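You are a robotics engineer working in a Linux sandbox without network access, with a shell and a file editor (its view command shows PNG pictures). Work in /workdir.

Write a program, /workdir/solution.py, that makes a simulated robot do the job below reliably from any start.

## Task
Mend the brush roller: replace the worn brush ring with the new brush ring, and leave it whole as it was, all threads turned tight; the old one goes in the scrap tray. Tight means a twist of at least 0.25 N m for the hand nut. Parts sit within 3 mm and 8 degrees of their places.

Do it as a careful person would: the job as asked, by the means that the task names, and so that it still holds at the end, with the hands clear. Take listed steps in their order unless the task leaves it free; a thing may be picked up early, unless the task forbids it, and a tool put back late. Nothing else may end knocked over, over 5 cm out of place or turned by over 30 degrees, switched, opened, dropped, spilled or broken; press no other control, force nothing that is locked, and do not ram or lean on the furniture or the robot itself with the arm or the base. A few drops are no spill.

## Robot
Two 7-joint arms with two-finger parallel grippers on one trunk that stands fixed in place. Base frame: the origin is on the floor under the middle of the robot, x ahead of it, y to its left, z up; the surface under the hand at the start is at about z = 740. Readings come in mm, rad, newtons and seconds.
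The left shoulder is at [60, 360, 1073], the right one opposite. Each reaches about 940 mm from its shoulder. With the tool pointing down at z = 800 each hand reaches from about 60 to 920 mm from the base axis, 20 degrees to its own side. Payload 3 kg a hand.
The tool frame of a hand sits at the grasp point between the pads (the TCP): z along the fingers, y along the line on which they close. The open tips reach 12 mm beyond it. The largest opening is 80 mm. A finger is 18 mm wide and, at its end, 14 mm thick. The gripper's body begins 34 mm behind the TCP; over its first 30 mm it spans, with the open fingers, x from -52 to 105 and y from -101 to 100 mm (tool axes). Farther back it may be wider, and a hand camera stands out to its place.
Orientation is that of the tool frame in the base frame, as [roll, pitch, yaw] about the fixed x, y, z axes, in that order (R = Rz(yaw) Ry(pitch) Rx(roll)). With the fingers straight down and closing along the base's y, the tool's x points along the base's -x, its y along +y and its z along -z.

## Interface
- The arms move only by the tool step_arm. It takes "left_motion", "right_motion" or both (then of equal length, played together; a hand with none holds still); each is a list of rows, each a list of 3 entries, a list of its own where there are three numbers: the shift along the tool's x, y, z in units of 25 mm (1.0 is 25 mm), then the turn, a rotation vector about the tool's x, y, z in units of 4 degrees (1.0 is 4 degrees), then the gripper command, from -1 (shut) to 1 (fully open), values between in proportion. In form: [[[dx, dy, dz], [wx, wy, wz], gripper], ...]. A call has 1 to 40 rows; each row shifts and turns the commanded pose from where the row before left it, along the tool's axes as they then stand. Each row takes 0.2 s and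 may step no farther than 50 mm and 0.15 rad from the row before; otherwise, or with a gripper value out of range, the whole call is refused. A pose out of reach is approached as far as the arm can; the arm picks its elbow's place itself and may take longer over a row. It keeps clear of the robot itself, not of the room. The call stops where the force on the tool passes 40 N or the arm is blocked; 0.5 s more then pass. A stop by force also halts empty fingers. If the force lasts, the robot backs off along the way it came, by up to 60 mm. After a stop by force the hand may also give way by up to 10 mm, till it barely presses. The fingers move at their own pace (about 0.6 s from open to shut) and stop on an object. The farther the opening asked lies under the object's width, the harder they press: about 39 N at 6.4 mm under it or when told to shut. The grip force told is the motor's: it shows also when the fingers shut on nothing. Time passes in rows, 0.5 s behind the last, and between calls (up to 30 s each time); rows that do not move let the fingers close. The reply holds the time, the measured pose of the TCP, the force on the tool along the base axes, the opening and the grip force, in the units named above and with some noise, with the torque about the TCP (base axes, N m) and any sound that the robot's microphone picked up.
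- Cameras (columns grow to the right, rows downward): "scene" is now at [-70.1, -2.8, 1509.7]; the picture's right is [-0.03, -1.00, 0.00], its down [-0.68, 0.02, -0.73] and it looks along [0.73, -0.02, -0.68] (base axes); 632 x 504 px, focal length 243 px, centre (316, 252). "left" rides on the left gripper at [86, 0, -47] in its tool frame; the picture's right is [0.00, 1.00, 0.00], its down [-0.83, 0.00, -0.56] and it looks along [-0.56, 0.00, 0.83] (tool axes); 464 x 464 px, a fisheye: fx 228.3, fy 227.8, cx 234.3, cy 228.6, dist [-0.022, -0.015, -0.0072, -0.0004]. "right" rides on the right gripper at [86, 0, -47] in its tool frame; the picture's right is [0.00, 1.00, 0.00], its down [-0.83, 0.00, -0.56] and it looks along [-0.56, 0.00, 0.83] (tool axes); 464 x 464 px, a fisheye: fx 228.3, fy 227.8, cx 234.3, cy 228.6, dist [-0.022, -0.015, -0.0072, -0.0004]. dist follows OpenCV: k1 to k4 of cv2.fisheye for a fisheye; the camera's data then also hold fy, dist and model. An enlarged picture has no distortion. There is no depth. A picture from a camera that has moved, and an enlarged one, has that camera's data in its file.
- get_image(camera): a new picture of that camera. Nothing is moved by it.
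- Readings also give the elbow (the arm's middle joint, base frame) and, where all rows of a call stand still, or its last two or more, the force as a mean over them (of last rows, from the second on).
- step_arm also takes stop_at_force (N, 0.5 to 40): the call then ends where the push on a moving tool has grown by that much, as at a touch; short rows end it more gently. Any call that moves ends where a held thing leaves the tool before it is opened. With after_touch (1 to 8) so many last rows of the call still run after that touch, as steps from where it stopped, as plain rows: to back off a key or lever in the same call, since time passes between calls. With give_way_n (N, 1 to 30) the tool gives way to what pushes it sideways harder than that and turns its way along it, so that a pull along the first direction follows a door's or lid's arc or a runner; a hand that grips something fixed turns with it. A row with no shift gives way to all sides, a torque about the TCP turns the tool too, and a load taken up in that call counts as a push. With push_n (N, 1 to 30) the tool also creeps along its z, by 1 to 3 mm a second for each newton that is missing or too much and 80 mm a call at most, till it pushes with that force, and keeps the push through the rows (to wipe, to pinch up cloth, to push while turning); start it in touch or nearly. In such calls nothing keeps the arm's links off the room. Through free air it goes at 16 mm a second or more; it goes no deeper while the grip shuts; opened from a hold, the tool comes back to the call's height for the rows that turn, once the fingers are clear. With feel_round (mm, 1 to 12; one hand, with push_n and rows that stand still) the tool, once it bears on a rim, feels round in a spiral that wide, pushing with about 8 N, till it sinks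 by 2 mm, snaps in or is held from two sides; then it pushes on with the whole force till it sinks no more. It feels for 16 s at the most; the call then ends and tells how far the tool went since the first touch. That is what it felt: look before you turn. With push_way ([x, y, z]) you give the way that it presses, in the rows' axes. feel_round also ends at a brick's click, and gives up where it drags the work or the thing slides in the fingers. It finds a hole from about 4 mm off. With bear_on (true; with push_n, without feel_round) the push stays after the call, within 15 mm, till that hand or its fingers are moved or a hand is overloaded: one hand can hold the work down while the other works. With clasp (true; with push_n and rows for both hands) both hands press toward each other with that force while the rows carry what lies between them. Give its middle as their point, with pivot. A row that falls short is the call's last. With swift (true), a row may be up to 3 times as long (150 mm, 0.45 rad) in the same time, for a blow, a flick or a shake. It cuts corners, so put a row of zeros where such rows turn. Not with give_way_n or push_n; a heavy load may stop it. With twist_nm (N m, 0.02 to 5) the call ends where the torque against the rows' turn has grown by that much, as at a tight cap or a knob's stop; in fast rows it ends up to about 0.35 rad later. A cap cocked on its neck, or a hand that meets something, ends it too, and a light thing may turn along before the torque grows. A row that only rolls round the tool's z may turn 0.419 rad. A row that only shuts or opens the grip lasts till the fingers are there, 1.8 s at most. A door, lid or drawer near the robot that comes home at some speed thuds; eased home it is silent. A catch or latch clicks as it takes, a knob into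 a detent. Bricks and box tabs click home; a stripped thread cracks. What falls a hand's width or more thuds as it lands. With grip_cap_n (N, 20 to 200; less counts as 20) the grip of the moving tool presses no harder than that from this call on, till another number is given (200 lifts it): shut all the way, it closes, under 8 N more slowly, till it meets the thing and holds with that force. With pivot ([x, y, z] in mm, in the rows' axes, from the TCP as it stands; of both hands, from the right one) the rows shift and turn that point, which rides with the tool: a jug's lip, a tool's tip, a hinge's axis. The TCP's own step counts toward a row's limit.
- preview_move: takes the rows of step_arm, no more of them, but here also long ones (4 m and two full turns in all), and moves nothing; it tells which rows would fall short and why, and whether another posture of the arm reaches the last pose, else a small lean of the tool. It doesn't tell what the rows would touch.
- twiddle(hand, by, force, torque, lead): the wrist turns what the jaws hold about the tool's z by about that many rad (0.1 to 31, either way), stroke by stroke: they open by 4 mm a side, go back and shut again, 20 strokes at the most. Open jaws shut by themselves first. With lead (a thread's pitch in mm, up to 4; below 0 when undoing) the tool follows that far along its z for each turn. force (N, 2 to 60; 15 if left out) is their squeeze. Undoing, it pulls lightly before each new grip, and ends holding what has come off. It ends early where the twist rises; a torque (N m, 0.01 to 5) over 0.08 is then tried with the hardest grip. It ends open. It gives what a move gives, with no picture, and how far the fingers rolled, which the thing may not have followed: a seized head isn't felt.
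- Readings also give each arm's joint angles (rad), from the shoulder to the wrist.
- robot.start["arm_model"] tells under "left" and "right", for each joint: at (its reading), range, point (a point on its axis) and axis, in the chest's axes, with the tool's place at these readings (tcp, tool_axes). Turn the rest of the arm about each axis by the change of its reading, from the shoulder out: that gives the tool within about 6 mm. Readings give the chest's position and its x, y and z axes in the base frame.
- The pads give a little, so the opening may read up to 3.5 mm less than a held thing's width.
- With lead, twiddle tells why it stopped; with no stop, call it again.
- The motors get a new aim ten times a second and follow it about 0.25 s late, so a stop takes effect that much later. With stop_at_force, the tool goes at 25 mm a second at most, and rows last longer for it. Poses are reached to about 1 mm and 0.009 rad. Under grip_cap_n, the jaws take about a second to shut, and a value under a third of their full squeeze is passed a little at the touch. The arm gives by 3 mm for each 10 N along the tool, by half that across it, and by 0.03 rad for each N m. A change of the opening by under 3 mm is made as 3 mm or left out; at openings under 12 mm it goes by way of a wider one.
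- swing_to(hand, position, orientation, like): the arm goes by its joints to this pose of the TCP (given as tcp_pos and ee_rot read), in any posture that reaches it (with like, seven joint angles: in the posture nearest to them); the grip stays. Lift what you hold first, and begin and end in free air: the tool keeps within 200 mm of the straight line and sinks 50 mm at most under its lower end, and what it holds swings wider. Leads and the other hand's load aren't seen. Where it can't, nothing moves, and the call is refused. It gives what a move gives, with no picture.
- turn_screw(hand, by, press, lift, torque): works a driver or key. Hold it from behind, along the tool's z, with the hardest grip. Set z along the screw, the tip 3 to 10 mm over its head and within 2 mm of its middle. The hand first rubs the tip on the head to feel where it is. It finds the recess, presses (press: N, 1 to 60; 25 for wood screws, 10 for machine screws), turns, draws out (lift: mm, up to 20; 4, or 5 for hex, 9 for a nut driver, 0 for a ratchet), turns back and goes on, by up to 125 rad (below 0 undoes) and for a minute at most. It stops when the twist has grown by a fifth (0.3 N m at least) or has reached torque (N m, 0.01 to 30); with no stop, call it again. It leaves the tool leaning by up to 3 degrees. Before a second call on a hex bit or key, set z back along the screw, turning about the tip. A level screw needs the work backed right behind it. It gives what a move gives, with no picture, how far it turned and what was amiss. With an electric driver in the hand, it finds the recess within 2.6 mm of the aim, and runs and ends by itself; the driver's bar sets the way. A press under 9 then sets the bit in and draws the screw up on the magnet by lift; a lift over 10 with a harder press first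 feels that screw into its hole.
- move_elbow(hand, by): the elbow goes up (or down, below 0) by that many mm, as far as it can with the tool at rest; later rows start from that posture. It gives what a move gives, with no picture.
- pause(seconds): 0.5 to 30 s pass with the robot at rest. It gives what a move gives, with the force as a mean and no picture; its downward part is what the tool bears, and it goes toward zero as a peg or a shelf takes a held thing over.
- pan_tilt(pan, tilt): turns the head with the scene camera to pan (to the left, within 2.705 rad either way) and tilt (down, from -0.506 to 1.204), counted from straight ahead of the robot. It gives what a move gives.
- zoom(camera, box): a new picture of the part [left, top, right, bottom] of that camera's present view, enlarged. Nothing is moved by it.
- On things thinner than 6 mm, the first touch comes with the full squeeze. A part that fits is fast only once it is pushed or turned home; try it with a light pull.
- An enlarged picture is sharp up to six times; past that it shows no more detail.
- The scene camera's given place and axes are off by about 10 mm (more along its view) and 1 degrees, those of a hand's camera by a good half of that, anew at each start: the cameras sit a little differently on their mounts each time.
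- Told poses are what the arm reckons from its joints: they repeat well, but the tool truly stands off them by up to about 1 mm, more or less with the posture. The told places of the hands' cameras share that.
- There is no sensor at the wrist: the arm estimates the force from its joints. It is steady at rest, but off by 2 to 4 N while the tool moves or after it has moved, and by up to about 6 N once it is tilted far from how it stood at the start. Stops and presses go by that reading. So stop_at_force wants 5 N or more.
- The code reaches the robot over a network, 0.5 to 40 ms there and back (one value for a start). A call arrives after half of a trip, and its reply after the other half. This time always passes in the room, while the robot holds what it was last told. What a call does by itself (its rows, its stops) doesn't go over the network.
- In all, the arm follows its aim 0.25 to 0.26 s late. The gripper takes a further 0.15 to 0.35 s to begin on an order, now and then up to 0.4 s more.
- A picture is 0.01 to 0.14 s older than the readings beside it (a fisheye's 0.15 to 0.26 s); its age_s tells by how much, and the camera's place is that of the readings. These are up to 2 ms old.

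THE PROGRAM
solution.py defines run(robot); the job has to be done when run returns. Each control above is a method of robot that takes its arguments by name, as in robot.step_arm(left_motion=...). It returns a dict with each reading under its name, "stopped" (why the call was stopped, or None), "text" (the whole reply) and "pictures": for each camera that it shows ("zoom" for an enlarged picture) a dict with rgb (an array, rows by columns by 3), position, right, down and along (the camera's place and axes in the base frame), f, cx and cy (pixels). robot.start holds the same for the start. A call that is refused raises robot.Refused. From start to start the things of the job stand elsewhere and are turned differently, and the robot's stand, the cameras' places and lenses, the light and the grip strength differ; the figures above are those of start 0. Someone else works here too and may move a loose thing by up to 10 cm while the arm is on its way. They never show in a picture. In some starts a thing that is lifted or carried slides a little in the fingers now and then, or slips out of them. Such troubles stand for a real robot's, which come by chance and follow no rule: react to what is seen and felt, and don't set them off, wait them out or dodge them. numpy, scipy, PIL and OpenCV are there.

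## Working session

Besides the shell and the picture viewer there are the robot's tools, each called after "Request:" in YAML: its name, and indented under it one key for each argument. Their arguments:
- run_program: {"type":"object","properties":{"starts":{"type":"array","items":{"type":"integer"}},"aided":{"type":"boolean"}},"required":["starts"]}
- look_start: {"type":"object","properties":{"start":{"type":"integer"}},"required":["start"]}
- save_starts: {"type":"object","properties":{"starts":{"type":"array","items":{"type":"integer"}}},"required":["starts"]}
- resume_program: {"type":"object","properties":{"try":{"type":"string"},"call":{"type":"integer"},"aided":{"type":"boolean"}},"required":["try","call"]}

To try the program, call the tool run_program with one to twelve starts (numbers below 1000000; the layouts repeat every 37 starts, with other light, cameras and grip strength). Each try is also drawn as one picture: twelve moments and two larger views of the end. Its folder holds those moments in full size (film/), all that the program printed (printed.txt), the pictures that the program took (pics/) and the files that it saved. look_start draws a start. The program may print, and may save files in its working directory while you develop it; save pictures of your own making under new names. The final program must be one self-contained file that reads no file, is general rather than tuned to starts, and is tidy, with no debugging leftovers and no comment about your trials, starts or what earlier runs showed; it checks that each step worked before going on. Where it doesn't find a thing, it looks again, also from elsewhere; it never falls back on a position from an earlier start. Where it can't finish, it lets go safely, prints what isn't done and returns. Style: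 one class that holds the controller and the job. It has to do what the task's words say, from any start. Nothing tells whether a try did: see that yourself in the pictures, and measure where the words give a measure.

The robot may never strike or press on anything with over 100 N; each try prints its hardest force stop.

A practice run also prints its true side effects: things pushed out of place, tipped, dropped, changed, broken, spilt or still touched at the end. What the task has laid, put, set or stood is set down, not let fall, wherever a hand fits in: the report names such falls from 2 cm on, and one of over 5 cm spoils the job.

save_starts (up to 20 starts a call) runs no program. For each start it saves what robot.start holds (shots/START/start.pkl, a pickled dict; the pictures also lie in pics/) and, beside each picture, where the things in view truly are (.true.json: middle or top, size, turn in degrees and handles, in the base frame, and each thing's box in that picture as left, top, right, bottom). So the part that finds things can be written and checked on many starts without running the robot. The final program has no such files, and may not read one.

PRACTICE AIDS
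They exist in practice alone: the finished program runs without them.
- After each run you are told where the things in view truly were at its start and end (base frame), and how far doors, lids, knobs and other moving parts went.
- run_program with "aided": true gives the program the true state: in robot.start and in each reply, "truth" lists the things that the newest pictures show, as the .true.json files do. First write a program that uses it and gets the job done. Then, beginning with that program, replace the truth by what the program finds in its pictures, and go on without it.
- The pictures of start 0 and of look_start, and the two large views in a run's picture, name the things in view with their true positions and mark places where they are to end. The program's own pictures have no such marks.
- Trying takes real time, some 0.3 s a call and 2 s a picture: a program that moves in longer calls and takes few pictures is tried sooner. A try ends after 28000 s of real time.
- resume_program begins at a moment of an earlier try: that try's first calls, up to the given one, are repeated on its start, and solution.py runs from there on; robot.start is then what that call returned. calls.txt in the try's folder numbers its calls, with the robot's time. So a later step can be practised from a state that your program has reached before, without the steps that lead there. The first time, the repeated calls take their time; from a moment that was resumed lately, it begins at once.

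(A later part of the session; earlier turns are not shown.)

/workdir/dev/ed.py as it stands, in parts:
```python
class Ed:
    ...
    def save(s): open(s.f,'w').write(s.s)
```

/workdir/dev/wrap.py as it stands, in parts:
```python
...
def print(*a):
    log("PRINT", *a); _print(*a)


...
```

Request:
run_program:
  starts: [5012,5013,5014,5015,5016,5017,5018,5019,5020,5021,5022,5023]

```text
start 5012: the program ran to its end; ended at 1036 s after 361 calls; force stops 0; side effects: none; picture: runs/080_start5012/film.png
truly, at the start (base frame, mm): brush ring middle [697.0, -110.0, 790.0], turned -90.0 degrees; brush ring middle [709.0, 93.0, 756.0], turned -62.0 degrees; brush ring middle [697.0, -110.0, 878.0], turned -90.0 degrees; end disc middle [697.0, -110.0, 902.0], turned -90.0 degrees; sprocket middle [697.0, -110.0, 920.0], turned -90.0 degrees; hand nut middle [697.0, -110.0, 941.0], turned -90.0 degrees; worn brush ring middle [697.0, -110.0, 834.0], turned -90.0 degrees; scrap tray top [682.0, -290.0, 744.0], turned -103.0 degrees; scrap tray middle [682.0, -290.0, 757.0], turned -103.0 degrees
truly, at the end (base frame, mm): brush ring middle [697.0, -110.0, 790.0], turned -90.0 degrees; spacer middle [697.0, -110.0, 812.0], turned -90.0 degrees; brush ring middle [697.0, -110.0, 834.0], turned -90.0 degrees; spacer middle [697.0, -110.0, 856.0], turned -90.0 degrees; brush ring middle [697.0, -110.0, 878.0], turned -90.0 degrees; end disc middle [697.0, -111.0, 902.0], turned -90.0 degrees; sprocket middle [697.0, -110.0, 920.0], turned -90.0 degrees; hand nut middle [697.0, -110.0, 941.0], turned 34.0 degrees; worn brush ring middle [681.0, -290.0, 760.0], turned -90.0 degrees; scrap tray top [682.0, -290.0, 744.0], turned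 -103.0 degrees; air elbow middle [621.0, 430.0, 764.0], turned -90.0 degrees
done: the roller has its new ring and the worn one is in the scrap tray

start 5013: the program ran to its end; ended at 1081 s after 374 calls; force stops 0; side effects: none; picture: runs/080_start5013/film.png
truly, at the start (base frame, mm): brush ring middle [747.0, 90.0, 790.0], turned -90.0 degrees; brush ring middle [748.0, 246.0, 756.0], turned 105.0 degrees; brush ring middle [747.0, 90.0, 878.0], turned -90.0 degrees; end disc middle [747.0, 90.0, 902.0], turned -90.0 degrees; sprocket middle [747.0, 90.0, 920.0], turned -90.0 degrees; hand nut middle [747.0, 90.0, 941.0], turned -90.0 degrees; worn brush ring middle [747.0, 90.0, 834.0], turned -90.0 degrees; scrap tray top [770.0, -110.0, 744.0], turned -123.0 degrees
truly, at the end (base frame, mm): brush ring middle [747.0, 90.0, 790.0], turned -90.0 degrees; brush ring middle [747.0, 90.0, 834.0], turned 90.0 degrees; spacer middle [747.0, 90.0, 856.0], turned -90.0 degrees; brush ring middle [747.0, 90.0, 878.0], turned -90.0 degrees; end disc middle [748.0, 90.0, 902.0], turned -90.0 degrees; sprocket middle [747.0, 91.0, 920.0], turned -90.0 degrees; hand nut middle [747.0, 90.0, 941.0], turned -143.0 degrees; worn brush ring middle [774.0, -108.0, 760.0], turned -90.0 degrees; scrap tray top [770.0, -110.0, 744.0], turned -123.0 degrees
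trying again: the top ring slipped out of the fingers
trying again: the new ring slipped out of the fingers
done: the roller has its new ring and the worn one is in the scrap tray

start 5014: the program ran to its end; ended at 1031 s after 350 calls; force stops 0; side effects: none; picture: runs/080_start5014/film.png
truly, at the start (base frame, mm): brush ring middle [647.0, 40.0, 790.0], turned -90.0 degrees; brush ring middle [520.0, 282.0, 756.0], turned 18.0 degrees; brush ring middle [647.0, 40.0, 878.0], turned -90.0 degrees; end disc middle [647.0, 40.0, 902.0], turned -90.0 degrees; sprocket middle [647.0, 40.0, 920.0], turned -90.0 degrees; hand nut middle [647.0, 40.0, 941.0], turned -90.0 degrees; worn brush ring middle [647.0, 40.0, 834.0], turned -90.0 degrees; scrap tray top [719.0, -228.0, 744.0], turned -87.0 degrees; scrap tray middle [719.0, -228.0, 757.0], turned -87.0 degrees
truly, at the end (base frame, mm): brush ring middle [647.0, 40.0, 790.0], turned -90.0 degrees; brush ring middle [647.0, 40.0, 834.0], turned 90.0 degrees; brush ring middle [647.0, 41.0, 878.0], turned -89.0 degrees; end disc middle [646.0, 40.0, 902.0], turned -90.0 degrees; sprocket middle [647.0, 40.0, 920.0], turned -90.0 degrees; hand nut middle [647.0, 40.0, 941.0], turned -139.0 degrees; worn brush ring middle [720.0, -228.0, 760.0], turned -90.0 degrees; scrap tray top [719.0, -228.0, 744.0], turned -87.0 degrees; air elbow middle [571.0, 532.0, 764.0], turned -90.0 degrees; air elbow middle [571.0, 580.0, 764.0], turned -90.0 degrees; soft finger middle [666.0, 508.0, 797.0], turned -90.0 degrees; soft finger middle [666.0, 566.0, 797.0], turned -90.0 degrees; screw and elbow holder middle [577.0, 600.0, 748.0], turned -90.0 degrees; electric cross screwdriver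 middle [766.0, 610.0, 899.0], turned -90.0 degrees; soft finger middle [666.0, 624.0, 797.0], turned -90.0 degrees
trying again: the spacer slipped out of the fingers
done: the roller has its new ring and the worn one is in the scrap tray

start 5015: the program ran to its end; ended at 1044 s after 352 calls; force stops 0; side effects: none; picture: runs/080_start5015/film.png
truly, at the start (base frame, mm): brush ring middle [797.0, 90.0, 790.0], turned -90.0 degrees; brush ring middle [820.0, 215.0, 756.0], turned 124.0 degrees; brush ring middle [797.0, 90.0, 878.0], turned -90.0 degrees; end disc middle [797.0, 90.0, 902.0], turned -90.0 degrees; sprocket middle [797.0, 90.0, 920.0], turned -90.0 degrees; hand nut middle [797.0, 90.0, 941.0], turned -90.0 degrees; worn brush ring middle [797.0, 90.0, 834.0], turned -90.0 degrees; scrap tray top [775.0, -215.0, 744.0], turned -84.0 degrees
truly, at the end (base frame, mm): brush ring middle [797.0, 90.0, 790.0], turned -90.0 degrees; brush ring middle [797.0, 90.0, 834.0], turned 91.0 degrees; spacer middle [797.0, 91.0, 856.0], turned -90.0 degrees; brush ring middle [797.0, 90.0, 878.0], turned -90.0 degrees; end disc middle [798.0, 90.0, 902.0], turned -87.0 degrees; sprocket middle [797.0, 90.0, 920.0], turned -89.0 degrees; hand nut middle [797.0, 90.0, 941.0], turned -149.0 degrees; worn brush ring middle [778.0, -216.0, 760.0], turned -90.0 degrees; scrap tray top [775.0, -215.0, 744.0], turned -84.0 degrees
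trying again: the worn ring slipped out of the fingers
done: the roller has its new ring and the worn one is in the scrap tray

start 5016: the program ran to its end; ended at 1037 s after 367 calls; force stops 0; side effects: none; picture: runs/080_start5016/film.png
truly, at the start (base frame, mm): brush ring middle [647.0, 40.0, 790.0], turned -90.0 degrees; brush ring middle [713.0, 310.0, 756.0], turned -128.0 degrees; brush ring middle [647.0, 40.0, 878.0], turned -90.0 degrees; end disc middle [647.0, 40.0, 902.0], turned -90.0 degrees; sprocket middle [647.0, 40.0, 920.0], turned -90.0 degrees; hand nut middle [647.0, 40.0, 941.0], turned -90.0 degrees; worn brush ring middle [647.0, 40.0, 834.0], turned -90.0 degrees; scrap tray top [765.0, -256.0, 744.0], turned -126.0 degrees
truly, at the end (base frame, mm): brush ring middle [647.0, 40.0, 790.0], turned -90.0 degrees; brush ring middle [647.0, 40.0, 834.0], turned -151.0 degrees; brush ring middle [647.0, 40.0, 878.0], turned -91.0 degrees; end disc middle [647.0, 41.0, 902.0], turned -88.0 degrees; sprocket middle [647.0, 40.0, 920.0], turned -91.0 degrees; hand nut middle [647.0, 40.0, 941.0], turned -137.0 degrees; worn brush ring middle [770.0, -256.0, 760.0], turned -91.0 degrees; scrap tray top [765.0, -256.0, 744.0], turned -126.0 degrees; air elbow middle [571.0, 532.0, 764.0], turned -90.0 degrees; air elbow middle [571.0, 580.0, 764.0], turned -90.0 degrees; soft finger middle [666.0, 508.0, 797.0], turned -90.0 degrees; soft finger middle [666.0, 566.0, 797.0], turned -90.0 degrees; screw and elbow holder middle [577.0, 600.0, 748.0], turned -90.0 degrees; soft finger middle [666.0, 624.0, 797.0], turned -90.0 degrees; electric cross screwdriver middle [766.0, 610.0, 899.0], turned -90.0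 degrees
done: the roller has its new ring and the worn one is in the scrap tray

start 5017: the program ran to its end; ended at 1024 s after 344 calls; force stops 0; side effects: none; picture: runs/080_start5017/film.png
truly, at the start (base frame, mm): brush ring middle [697.0, -10.0, 790.0], turned -90.0 degrees; brush ring middle [670.0, 223.0, 756.0], turned 152.0 degrees; brush ring middle [697.0, -10.0, 878.0], turned -90.0 degrees; end disc middle [697.0, -10.0, 902.0], turned -90.0 degrees; sprocket middle [697.0, -10.0, 920.0], turned -90.0 degrees; hand nut middle [697.0, -10.0, 941.0], turned -90.0 degrees; worn brush ring middle [697.0, -10.0, 834.0], turned -90.0 degrees; scrap tray top [702.0, -335.0, 744.0], turned -117.0 degrees; scrap tray middle [702.0, -335.0, 757.0], turned -117.0 degrees
truly, at the end (base frame, mm): brush ring middle [697.0, -10.0, 790.0], turned -90.0 degrees; spacer middle [697.0, -10.0, 812.0], turned -90.0 degrees; brush ring middle [697.0, -9.0, 834.0], turned 90.0 degrees; brush ring middle [697.0, -10.0, 878.0], turned -91.0 degrees; end disc middle [698.0, -10.0, 902.0], turned -90.0 degrees; sprocket middle [697.0, -9.0, 920.0], turned -90.0 degrees; hand nut middle [697.0, -10.0, 941.0], turned -139.0 degrees; worn brush ring middle [708.0, -333.0, 760.0], turned -91.0 degrees; scrap tray top [702.0, -335.0, 744.0], turned -117.0 degrees; air elbow middle [621.0, 530.0, 764.0], turned -90.0 degrees; air elbow middle [621.0, 482.0, 764.0], turned -90.0 degrees
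done: the roller has its new ring and the worn one is in the scrap tray

start 5018: the program ran to its end; ended at 1227 s after 445 calls; force stops 0; side effects: none; picture: runs/080_start5018/film.png
truly, at the start (base frame, mm): brush ring middle [597.0, 90.0, 790.0], turned -90.0 degrees; brush ring middle [523.0, 257.0, 756.0], turned 47.0 degrees; brush ring middle [597.0, 90.0, 878.0], turned -90.0 degrees; end disc middle [597.0, 90.0, 902.0], turned -90.0 degrees; sprocket middle [597.0, 90.0, 920.0], turned -90.0 degrees; hand nut middle [597.0, 90.0, 941.0], turned -90.0 degrees; worn brush ring middle [597.0, 90.0, 834.0], turned -90.0 degrees; scrap tray top [723.0, -211.0, 744.0], turned -108.0 degrees
truly, at the end (base frame, mm): brush ring middle [597.0, 90.0, 790.0], turned -90.0 degrees; brush ring middle [597.0, 90.0, 834.0], turned 30.0 degrees; spacer middle [597.0, 91.0, 856.0], turned -90.0 degrees; brush ring middle [597.0, 91.0, 878.0], turned -30.0 degrees; end disc middle [597.0, 91.0, 902.0], turned -90.0 degrees; sprocket middle [597.0, 91.0, 920.0], turned -90.0 degrees; hand nut middle [597.0, 90.0, 941.0], turned 103.0 degrees; worn brush ring middle [725.0, -210.0, 760.0], turned -90.0 degrees; scrap tray top [723.0, -211.0, 744.0], turned -108.0 degrees; air elbow middle [521.0, 582.0, 764.0], turned -90.0 degrees; soft finger middle [616.0, 558.0, 797.0], turned -90.0 degrees; air elbow middle [521.0, 630.0, 764.0], turned -90.0 degrees; soft finger middle [616.0, 616.0, 797.0], turned -90.0 degrees; electric cross screwdriver middle [716.0, 660.0, 899.0], turned -90.0 degrees; soft finger middle [616.0, 674.0, 797.0], turned -90.0 degrees; screw and elbow holder middle [527.0, 650.0, 748.0], turned -90.0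 degrees
trying again: the hand nut slipped out of the fingers
trying again: the end disc slipped out of the fingers
trying again: the hand nut slipped out of the fingers
done: the roller has its new ring and the worn one is in the scrap tray

start 5019: the program ran to its end; ended at 1016 s after 343 calls; force stops 0; side effects: none; picture: runs/080_start5019/film.png
truly, at the start (base frame, mm): brush ring middle [697.0, 90.0, 790.0], turned -90.0 degrees; brush ring middle [849.0, 200.0, 756.0], turned 81.0 degrees; brush ring middle [697.0, 90.0, 878.0], turned -90.0 degrees; end disc middle [697.0, 90.0, 902.0], turned -90.0 degrees; sprocket middle [697.0, 90.0, 920.0], turned -90.0 degrees; hand nut middle [697.0, 90.0, 941.0], turned -90.0 degrees; worn brush ring middle [697.0, 90.0, 834.0], turned -90.0 degrees; scrap tray top [685.0, -164.0, 744.0], turned -116.0 degrees; scrap tray middle [685.0, -164.0, 757.0], turned -116.0 degrees
truly, at the end (base frame, mm): brush ring middle [697.0, 90.0, 790.0], turned -90.0 degrees; brush ring middle [697.0, 90.0, 834.0], turned 30.0 degrees; spacer middle [698.0, 90.0, 856.0], turned -90.0 degrees; brush ring middle [697.0, 91.0, 878.0], turned -90.0 degrees; end disc middle [697.0, 91.0, 902.0], turned -90.0 degrees; sprocket middle [697.0, 91.0, 920.0], turned -90.0 degrees; hand nut middle [697.0, 90.0, 941.0], turned -150.0 degrees; worn brush ring middle [686.0, -166.0, 760.0], turned -90.0 degrees; scrap tray top [685.0, -164.0, 744.0], turned -116.0 degrees; air elbow middle [621.0, 582.0, 764.0], turned -90.0 degrees
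done: the roller has its new ring and the worn one is in the scrap tray

start 5020: the program ran to its end; ended at 992 s after 345 calls; force stops 0; side effects: none; picture: runs/080_start5020/film.png
truly, at the start (base frame, mm): brush ring middle [647.0, 90.0, 790.0], turned -90.0 degrees; brush ring middle [743.0, 295.0, 756.0], turned -79.0 degrees; brush ring middle [647.0, 90.0, 878.0], turned -90.0 degrees; end disc middle [647.0, 90.0, 902.0], turned -90.0 degrees; sprocket middle [647.0, 90.0, 920.0], turned -90.0 degrees; hand nut middle [647.0, 90.0, 941.0], turned -90.0 degrees; worn brush ring middle [647.0, 90.0, 834.0], turned -90.0 degrees; scrap tray top [619.0, -214.0, 744.0], turned -88.0 degrees
truly, at the end (base frame, mm): brush ring middle [647.0, 90.0, 790.0], turned -90.0 degrees; brush ring middle [647.0, 90.0, 834.0], turned -150.0 degrees; spacer middle [647.0, 89.0, 856.0], turned -89.0 degrees; brush ring middle [647.0, 90.0, 878.0], turned -90.0 degrees; end disc middle [646.0, 90.0, 902.0], turned -90.0 degrees; sprocket middle [647.0, 90.0, 920.0], turned -90.0 degrees; hand nut middle [647.0, 90.0, 941.0], turned -140.0 degrees; worn brush ring middle [620.0, -214.0, 760.0], turned -90.0 degrees; scrap tray top [619.0, -214.0, 744.0], turned -88.0 degrees; air elbow middle [571.0, 582.0, 764.0], turned -90.0 degrees; air elbow middle [571.0, 630.0, 764.0], turned -90.0 degrees; soft finger middle [666.0, 558.0, 797.0], turned -90.0 degrees; soft finger middle [666.0, 616.0, 797.0], turned -90.0 degrees
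done: the roller has its new ring and the worn one is in the scrap tray

start 5021: the program ran to its end; ended at 991 s after 343 calls; force stops 0; side effects: none; picture: runs/080_start5021/film.png
truly, at the start (base frame, mm): brush ring middle [647.0, 40.0, 790.0], turned -90.0 degrees; brush ring middle [640.0, 221.0, 756.0], turned -35.0 degrees; brush ring middle [647.0, 40.0, 878.0], turned -90.0 degrees; end disc middle [647.0, 40.0, 902.0], turned -90.0 degrees; sprocket middle [647.0, 40.0, 920.0], turned -90.0 degrees; hand nut middle [647.0, 40.0, 941.0], turned -90.0 degrees; worn brush ring middle [647.0, 40.0, 834.0], turned -90.0 degrees; scrap tray top [683.0, -153.0, 744.0], turned -93.0 degrees
truly, at the end (base frame, mm): brush ring middle [647.0, 40.0, 790.0], turned -90.0 degrees; spacer middle [647.0, 40.0, 812.0], turned -90.0 degrees; brush ring middle [647.0, 40.0, 834.0], turned -89.0 degrees; brush ring middle [647.0, 40.0, 878.0], turned -91.0 degrees; end disc middle [648.0, 40.0, 902.0], turned -90.0 degrees; sprocket middle [647.0, 40.0, 920.0], turned -90.0 degrees; hand nut middle [647.0, 40.0, 941.0], turned -148.0 degrees; worn brush ring middle [685.0, -156.0, 760.0], turned -90.0 degrees; scrap tray top [683.0, -153.0, 744.0], turned -93.0 degrees; air elbow middle [571.0, 532.0, 764.0], turned -90.0 degrees; air elbow middle [571.0, 580.0, 764.0], turned -90.0 degrees; soft finger middle [666.0, 508.0, 797.0], turned -90.0 degrees; soft finger middle [666.0, 566.0, 797.0], turned -90.0 degrees; screw and elbow holder middle [577.0, 600.0, 748.0], turned -90.0 degrees; soft finger middle [666.0, 624.0, 797.0], turned -90.0 degrees; electric cross screwdriver middle [766.0, 610.0, 899.0], turned -90.0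 degrees
trying again: the top ring slipped out of the fingers
done: the roller has its new ring and the worn one is in the scrap tray

start 5022: the program ran to its end; ended at 1002 s after 345 calls; force stops 0; side effects: none; picture: runs/080_start5022/film.png
truly, at the start (base frame, mm): brush ring middle [697.0, 40.0, 790.0], turned -90.0 degrees; brush ring middle [666.0, 235.0, 756.0], turned -35.0 degrees; brush ring middle [697.0, 40.0, 878.0], turned -90.0 degrees; end disc middle [697.0, 40.0, 902.0], turned -90.0 degrees; sprocket middle [697.0, 40.0, 920.0], turned -90.0 degrees; hand nut middle [697.0, 40.0, 941.0], turned -90.0 degrees; worn brush ring middle [697.0, 40.0, 834.0], turned -90.0 degrees; scrap tray top [793.0, -227.0, 744.0], turned -84.0 degrees
truly, at the end (base frame, mm): brush ring middle [697.0, 40.0, 790.0], turned -90.0 degrees; brush ring middle [698.0, 40.0, 834.0], turned -90.0 degrees; brush ring middle [697.0, 41.0, 878.0], turned -89.0 degrees; end disc middle [697.0, 39.0, 902.0], turned -90.0 degrees; sprocket middle [697.0, 40.0, 920.0], turned -90.0 degrees; hand nut middle [697.0, 40.0, 941.0], turned -137.0 degrees; worn brush ring middle [798.0, -230.0, 760.0], turned -89.0 degrees; scrap tray top [793.0, -227.0, 744.0], turned -84.0 degrees; air elbow middle [621.0, 532.0, 764.0], turned -90.0 degrees; air elbow middle [621.0, 580.0, 764.0], turned -90.0 degrees
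done: the roller has its new ring and the worn one is in the scrap tray

start 5023: the program ran to its end; ended at 1076 s after 381 calls; force stops 0; side effects: none; picture: runs/080_start5023/film.png
truly, at the start (base frame, mm): brush ring middle [747.0, 40.0, 790.0], turned -90.0 degrees; brush ring middle [704.0, 201.0, 756.0], turned -50.0 degrees; brush ring middle [747.0, 40.0, 878.0], turned -90.0 degrees; end disc middle [747.0, 40.0, 902.0], turned -90.0 degrees; sprocket middle [747.0, 40.0, 920.0], turned -90.0 degrees; hand nut middle [747.0, 40.0, 941.0], turned -90.0 degrees; worn brush ring middle [747.0, 40.0, 834.0], turned -90.0 degrees; scrap tray top [805.0, -287.0, 744.0], turned -98.0 degrees
truly, at the end (base frame, mm): brush ring middle [747.0, 40.0, 790.0], turned -90.0 degrees; spacer middle [747.0, 40.0, 812.0], turned -90.0 degrees; brush ring middle [747.0, 40.0, 834.0], turned -30.0 degrees; brush ring middle [747.0, 40.0, 878.0], turned -90.0 degrees; end disc middle [748.0, 39.0, 902.0], turned -90.0 degrees; sprocket middle [747.0, 40.0, 920.0], turned -90.0 degrees; hand nut middle [747.0, 40.0, 941.0], turned -151.0 degrees; worn brush ring middle [810.0, -285.0, 760.0], turned -90.0 degrees; scrap tray top [805.0, -287.0, 744.0], turned -98.0 degrees
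trying again: the spacer slipped out of the fingers
trying again: the hand nut slipped out of the fingers
done: the roller has its new ring and the worn one is in the scrap tray
```

View /workdir/runs/080_start5018/film.png

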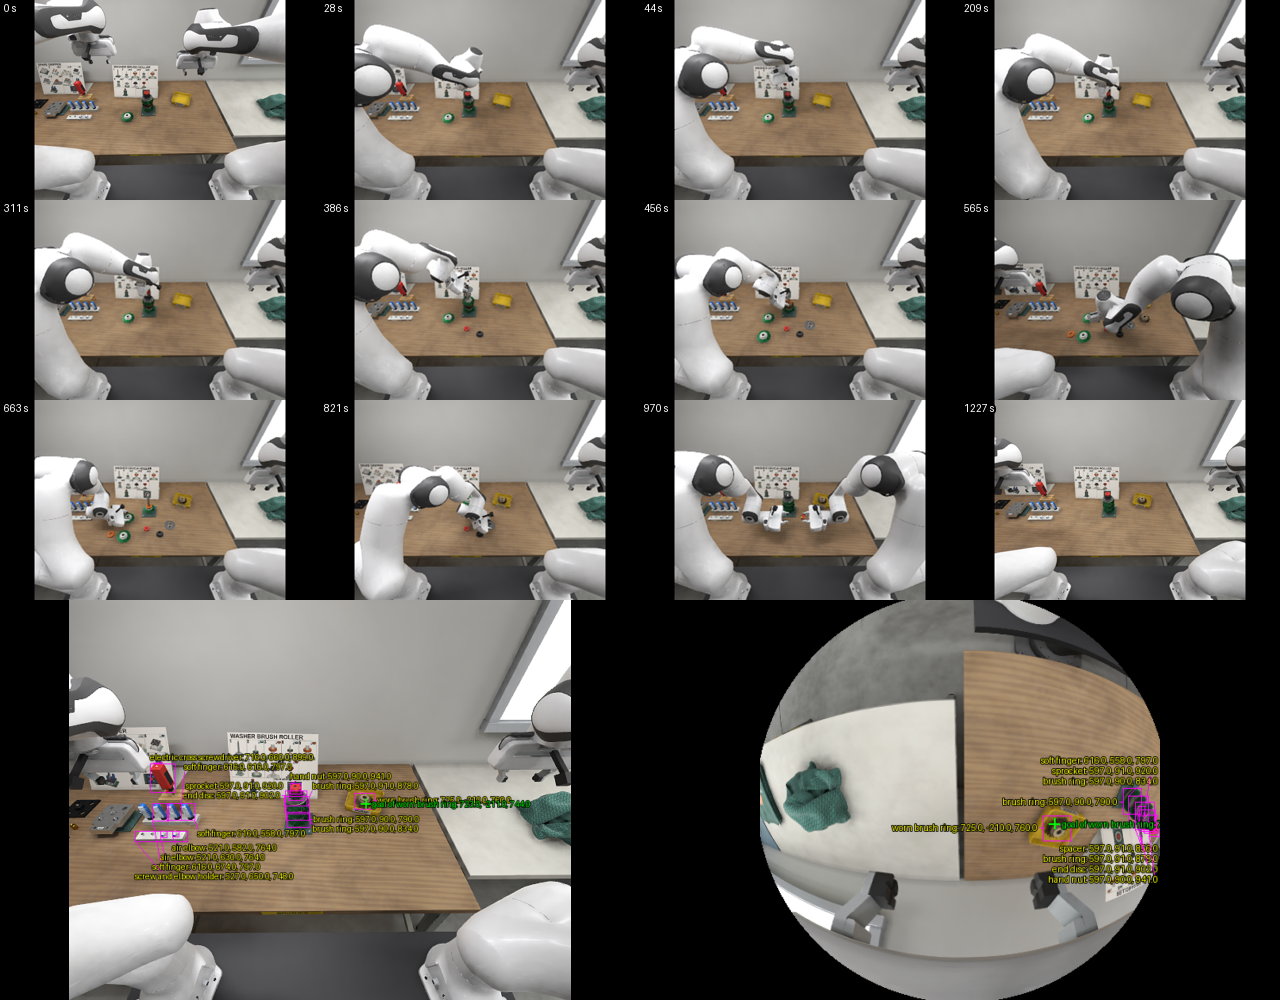

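```bash
cd /workdir && for s in $(seq 5012 5023); do d=runs/080_start$s; echo "$s twiddles: $(grep twiddle $d/calls.txt | awk '{printf "%s ", $1}') last: $(tail -1 $d/calls.txt)"; done; ls runs/080_start5018 runs/080_start5018/film; ls runs/080_start5018/pics | tail -12
```

```text
5012 twiddles: 35 36 37 350 351 352  last: 361 1036.0 s step_arm
5013 twiddles: 31 32 33 363 364 365  last: 374 1080.7 s step_arm
5014 twiddles: 37 38 39 338 339 340  last: 350 1031.1 s step_arm
5015 twiddles: 30 31 32 340 341 342  last: 352 1044.2 s step_arm
5016 twiddles: 35 36 37 354 355 356  last: 367 1037.3 s step_arm
5017 twiddles: 36 37 38 332 333 334  last: 344 1024.4 s step_arm
5018 twiddles: 37 38 39 58 433 434 435  last: 445 1227.3 s step_arm
5019 twiddles: 35 36 37 331 332 333  last: 343 1015.7 s step_arm
5020 twiddles: 37 38 39 333 334 335  last: 345 991.6 s step_arm
5021 twiddles: 35 36 37 330 331 332  last: 343 990.6 s step_arm
5022 twiddles: 35 36 37 333 334 335  last: 345 1002.1 s step_arm
5023 twiddles: 32 33 34 370 371 372  last: 381 1075.5 s step_arm
runs/080_start5018:
calls.txt
film
film.png
pics
printed.txt
solution.py

runs/080_start5018/film:
00_0s.png
01_28s.png
02_44s.png
03_209s.png
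04_311s.png
05_386s.png
06_456s.png
07_565s.png
08_663s.png
09_821s.png
10_970s.png
11_1227s.png
450_zoom.json
450_zoom.png
455_zoom.json
455_zoom.png
465_zoom.json
465_zoom.png
475_zoom.json
475_zoom.png
478_right.json
478_right.png
479_zoom.json
479_zoom.png
```

```bash
cd /workdir && cp solution.py dev/final.py && cmp dev/final.py runs/080_start5012/solution.py && python - <<'EOF'
import glob
from PIL import Image
ims=[]
for s in range(5012,5024):
    f=sorted(glob.glob(f'runs/080_start{s}/film/11_*.png'))[0]
    im=Image.open(f).convert('RGB'); w,h=im.size
    ims.append(im.crop((int(w*.28),int(h*.27),int(w*.78),int(h*.67))).resize((474,302),Image.LANCZOS))
M=Image.new('RGB',(474*3,302*4))
for i,im in enumerate(ims): M.paste(im,((i%3)*474,(i//3)*302))
M.save('dev/ends.png')
EOF
cat > solution.py <<'EOF'
def run(robot):
    print(robot.start["stopped"])
    print(robot.start["text"][:500])
EOF
```

```text
(no output)
```

Request:
resume_program:
  try: "080_start5012"
  call: 352

```text
start 5012: the program ran to its end; ended at 1021 s after 0 calls; force stops 0; side effects: none; picture: runs/081_start5012/film.png
truly, at the start (base frame, mm): brush ring middle [697.0, -110.0, 790.0], turned -90.0 degrees; brush ring middle [709.0, 93.0, 756.0], turned -62.0 degrees; brush ring middle [697.0, -110.0, 878.0], turned -90.0 degrees; end disc middle [697.0, -110.0, 902.0], turned -90.0 degrees; sprocket middle [697.0, -110.0, 920.0], turned -90.0 degrees; hand nut middle [697.0, -110.0, 941.0], turned -90.0 degrees; worn brush ring middle [697.0, -110.0, 834.0], turned -90.0 degrees; scrap tray top [682.0, -290.0, 744.0], turned -103.0 degrees; scrap tray middle [682.0, -290.0, 757.0], turned -103.0 degrees
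truly, at the end (base frame, mm): brush ring middle [697.0, -110.0, 790.0], turned -90.0 degrees; brush ring middle [697.0, -110.0, 834.0], turned -90.0 degrees; brush ring middle [697.0, -110.0, 878.0], turned -90.0 degrees; end disc middle [697.0, -111.0, 902.0], turned -90.0 degrees; sprocket middle [697.0, -110.0, 920.0], turned -90.0 degrees; hand nut middle [697.0, -110.0, 941.0], turned 34.0 degrees; worn brush ring middle [681.0, -290.0, 760.0], turned -90.0 degrees; scrap tray top [682.0, -290.0, 744.0], turned -103.0 degrees; scrap tray middle [682.0, -290.0, 757.0], turned -103.0 degrees; leaflet middle [1010.0, -108.0, 873.0], turned -90.0 degrees; air elbow middle [621.0, 430.0, 764.0], turned -90.0 degrees
truly, parts that move: way bar (green end pushed in: it drives in; red: o slides from -5 (shut) to 5 (open) mm: 5 at the start, 5 to 5 on the way, 5 at the end
the twist at the wrist rose to the torque asked for
clock: 1020.7
left_tcp_pos: [400.1, 519.8, 1144.1]
left_ee_rot: [-3.138, 0.004, 3.14]
left_ft_force: [0.6, 0.8, 0.9]
left_mean force: [0.65, 0.85, 0.84]
left_moment: [-0.12, -0.18, -0.01]
left_finger_gap: 63.4
left_finger_force: 0.1
left_joint angles: [0.086, -0.646, -0.429, 2.435, -0.258, 1.312, -0.201]
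left_elbow: [-67.0, 405.1, 1370.9]
right_tcp_pos: [697.0, -109.6, 952.0]
right_ee_rot: [-3.14, 0.005, 2.942]
right_ft_force: [1.3, -3.9, -1.2]
right_mean force: [1.28, -3.69, -1.22]
right_moment
```

Request:
resume_program:
  try: "080_start5018"
  call: 435

```text
start 5018: the program ran to its end; ended at 1197 s after 0 calls; force stops 0; side effects: none; picture: runs/082_start5018/film.png
truly, at the start (base frame, mm): brush ring middle [597.0, 90.0, 790.0], turned -90.0 degrees; brush ring middle [523.0, 257.0, 756.0], turned 47.0 degrees; brush ring middle [597.0, 90.0, 878.0], turned -90.0 degrees; end disc middle [597.0, 90.0, 902.0], turned -90.0 degrees; sprocket middle [597.0, 90.0, 920.0], turned -90.0 degrees; hand nut middle [597.0, 90.0, 941.0], turned -90.0 degrees; worn brush ring middle [597.0, 90.0, 834.0], turned -90.0 degrees; scrap tray top [723.0, -211.0, 744.0], turned -108.0 degrees
truly, at the end (base frame, mm): brush ring middle [597.0, 90.0, 790.0], turned -90.0 degrees; brush ring middle [597.0, 90.0, 834.0], turned 30.0 degrees; spacer middle [597.0, 91.0, 856.0], turned -90.0 degrees; brush ring middle [597.0, 91.0, 878.0], turned -30.0 degrees; end disc middle [597.0, 91.0, 902.0], turned -90.0 degrees; sprocket middle [597.0, 91.0, 920.0], turned -90.0 degrees; hand nut middle [597.0, 90.0, 941.0], turned 103.0 degrees; worn brush ring middle [725.0, -210.0, 760.0], turned -90.0 degrees; scrap tray top [723.0, -211.0, 744.0], turned -108.0 degrees; leaflet middle [859.0, 215.0, 873.0], turned -93.0 degrees; scrap tray middle [723.0, -211.0, 757.0], turned -108.0 degrees
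the twist at the wrist rose to the torque asked for
clock: 1196.8
left_tcp_pos: [597.1, 90.1, 951.9]
left_ee_rot: [-3.136, 0.007, -0.021]
left_ft_force: [0.9, -1.3, 1.4]
left_mean force: [0.84, -1.15, 1.33]
left_moment: [0.0, 0.17, -0.01]
left_finger_gap: 61.2
left_finger_force: 0.0
left_joint angles: [-0.115, 0.361, 0.616, 1.986, -0.271, 0.883, -2.517]
left_elbow: [239.1, 332.8, 1344.8]
right_tcp_pos: [398.9, -519.1, 1144.2]
right_ee_rot: [-3.14, 0.002, 3.136]
right_ft_force: [-0.1, 0.9, 0.1]
right_mean force: [-0.07, 0.84, 0.08]
right_moment: [
```

```bash
cd /workdir && cp dev/final.py solution.py && cmp solution.py runs/080_start5023/solution.py && echo restored
```

```text
restored
```

View /workdir/dev/ends.png

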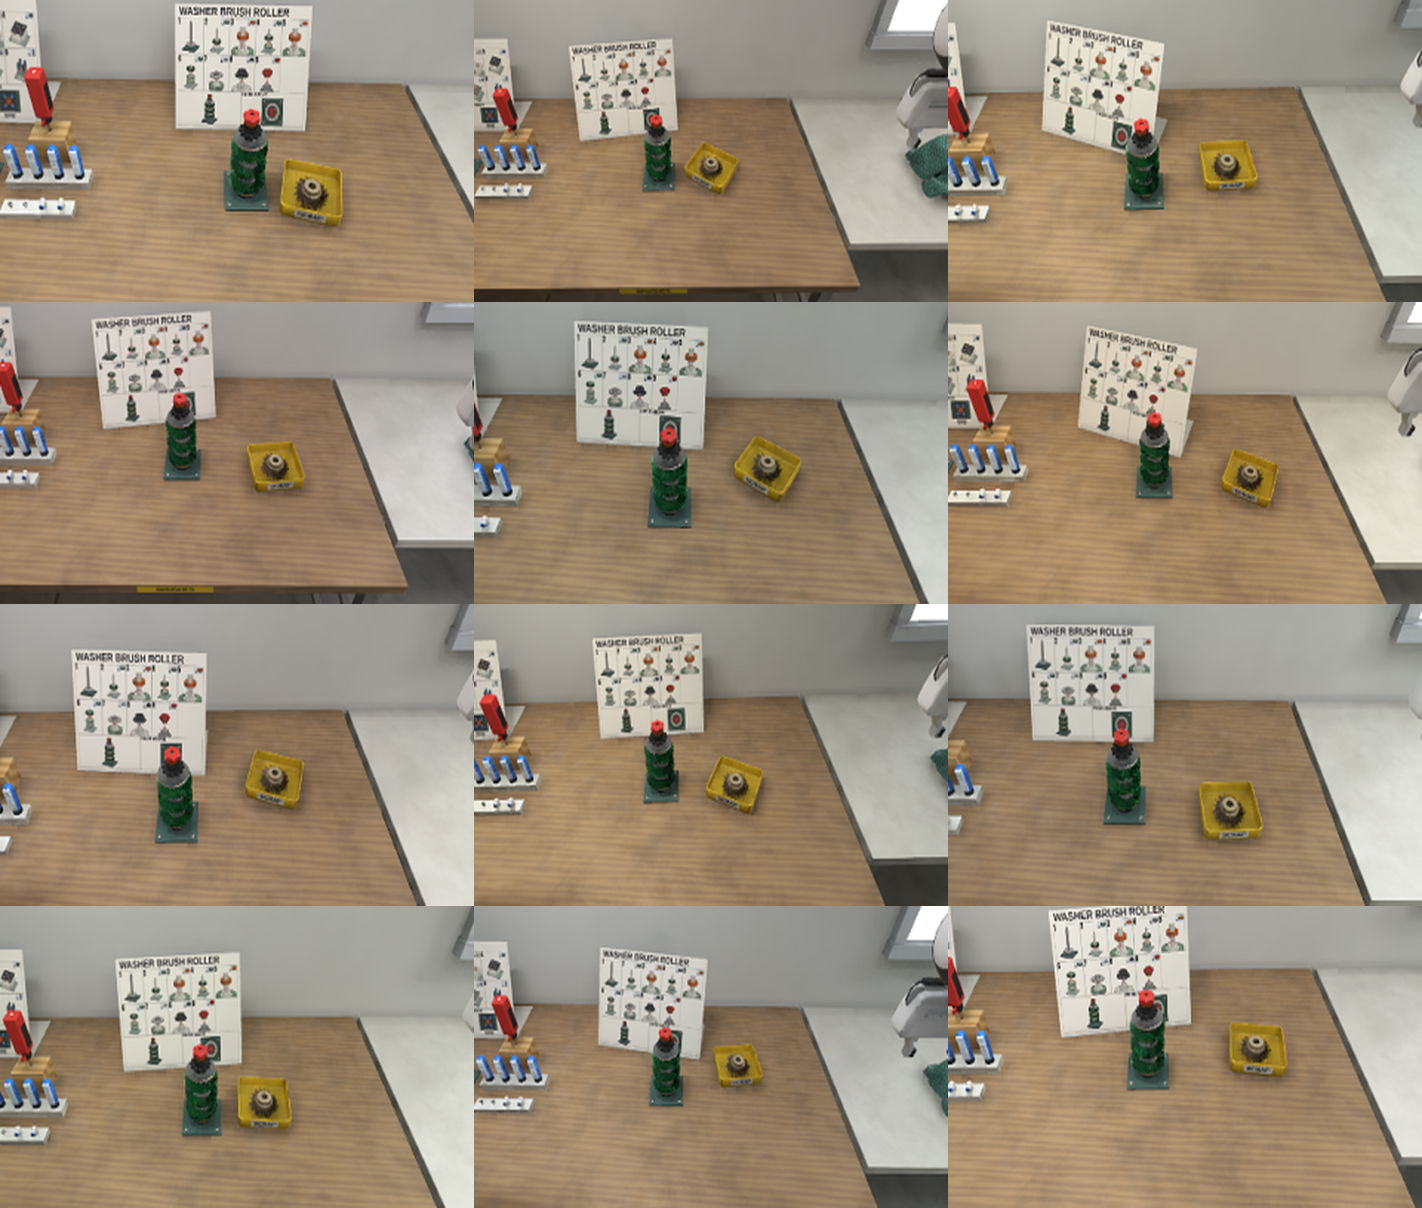

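```bash
cd /workdir && cmp solution.py runs/080_start5012/solution.py && echo "same as tested"; grep -nE "open\(|pickle|truth|imwrite|\.save|TODO|print\(" solution.py; cat runs/080_start50*/printed.txt | sort | uniq -c
```

```text
same as tested
1306:                print("trying again:", trouble)
1526:            print("done: the roller has its new ring and the worn one is in the scrap tray")
1528:            print(f"stopped, as {trouble}; not done:", ", ".join(step[0] for step in steps))
     12 done: the roller has its new ring and the worn one is in the scrap tray
      1 trying again: the end disc slipped out of the fingers
      3 trying again: the hand nut slipped out of the fingers
      1 trying again: the new ring slipped out of the fingers
      2 trying again: the spacer slipped out of the fingers
      2 trying again: the top ring slipped out of the fingers
      1 trying again: the worn ring slipped out of the fingers
```

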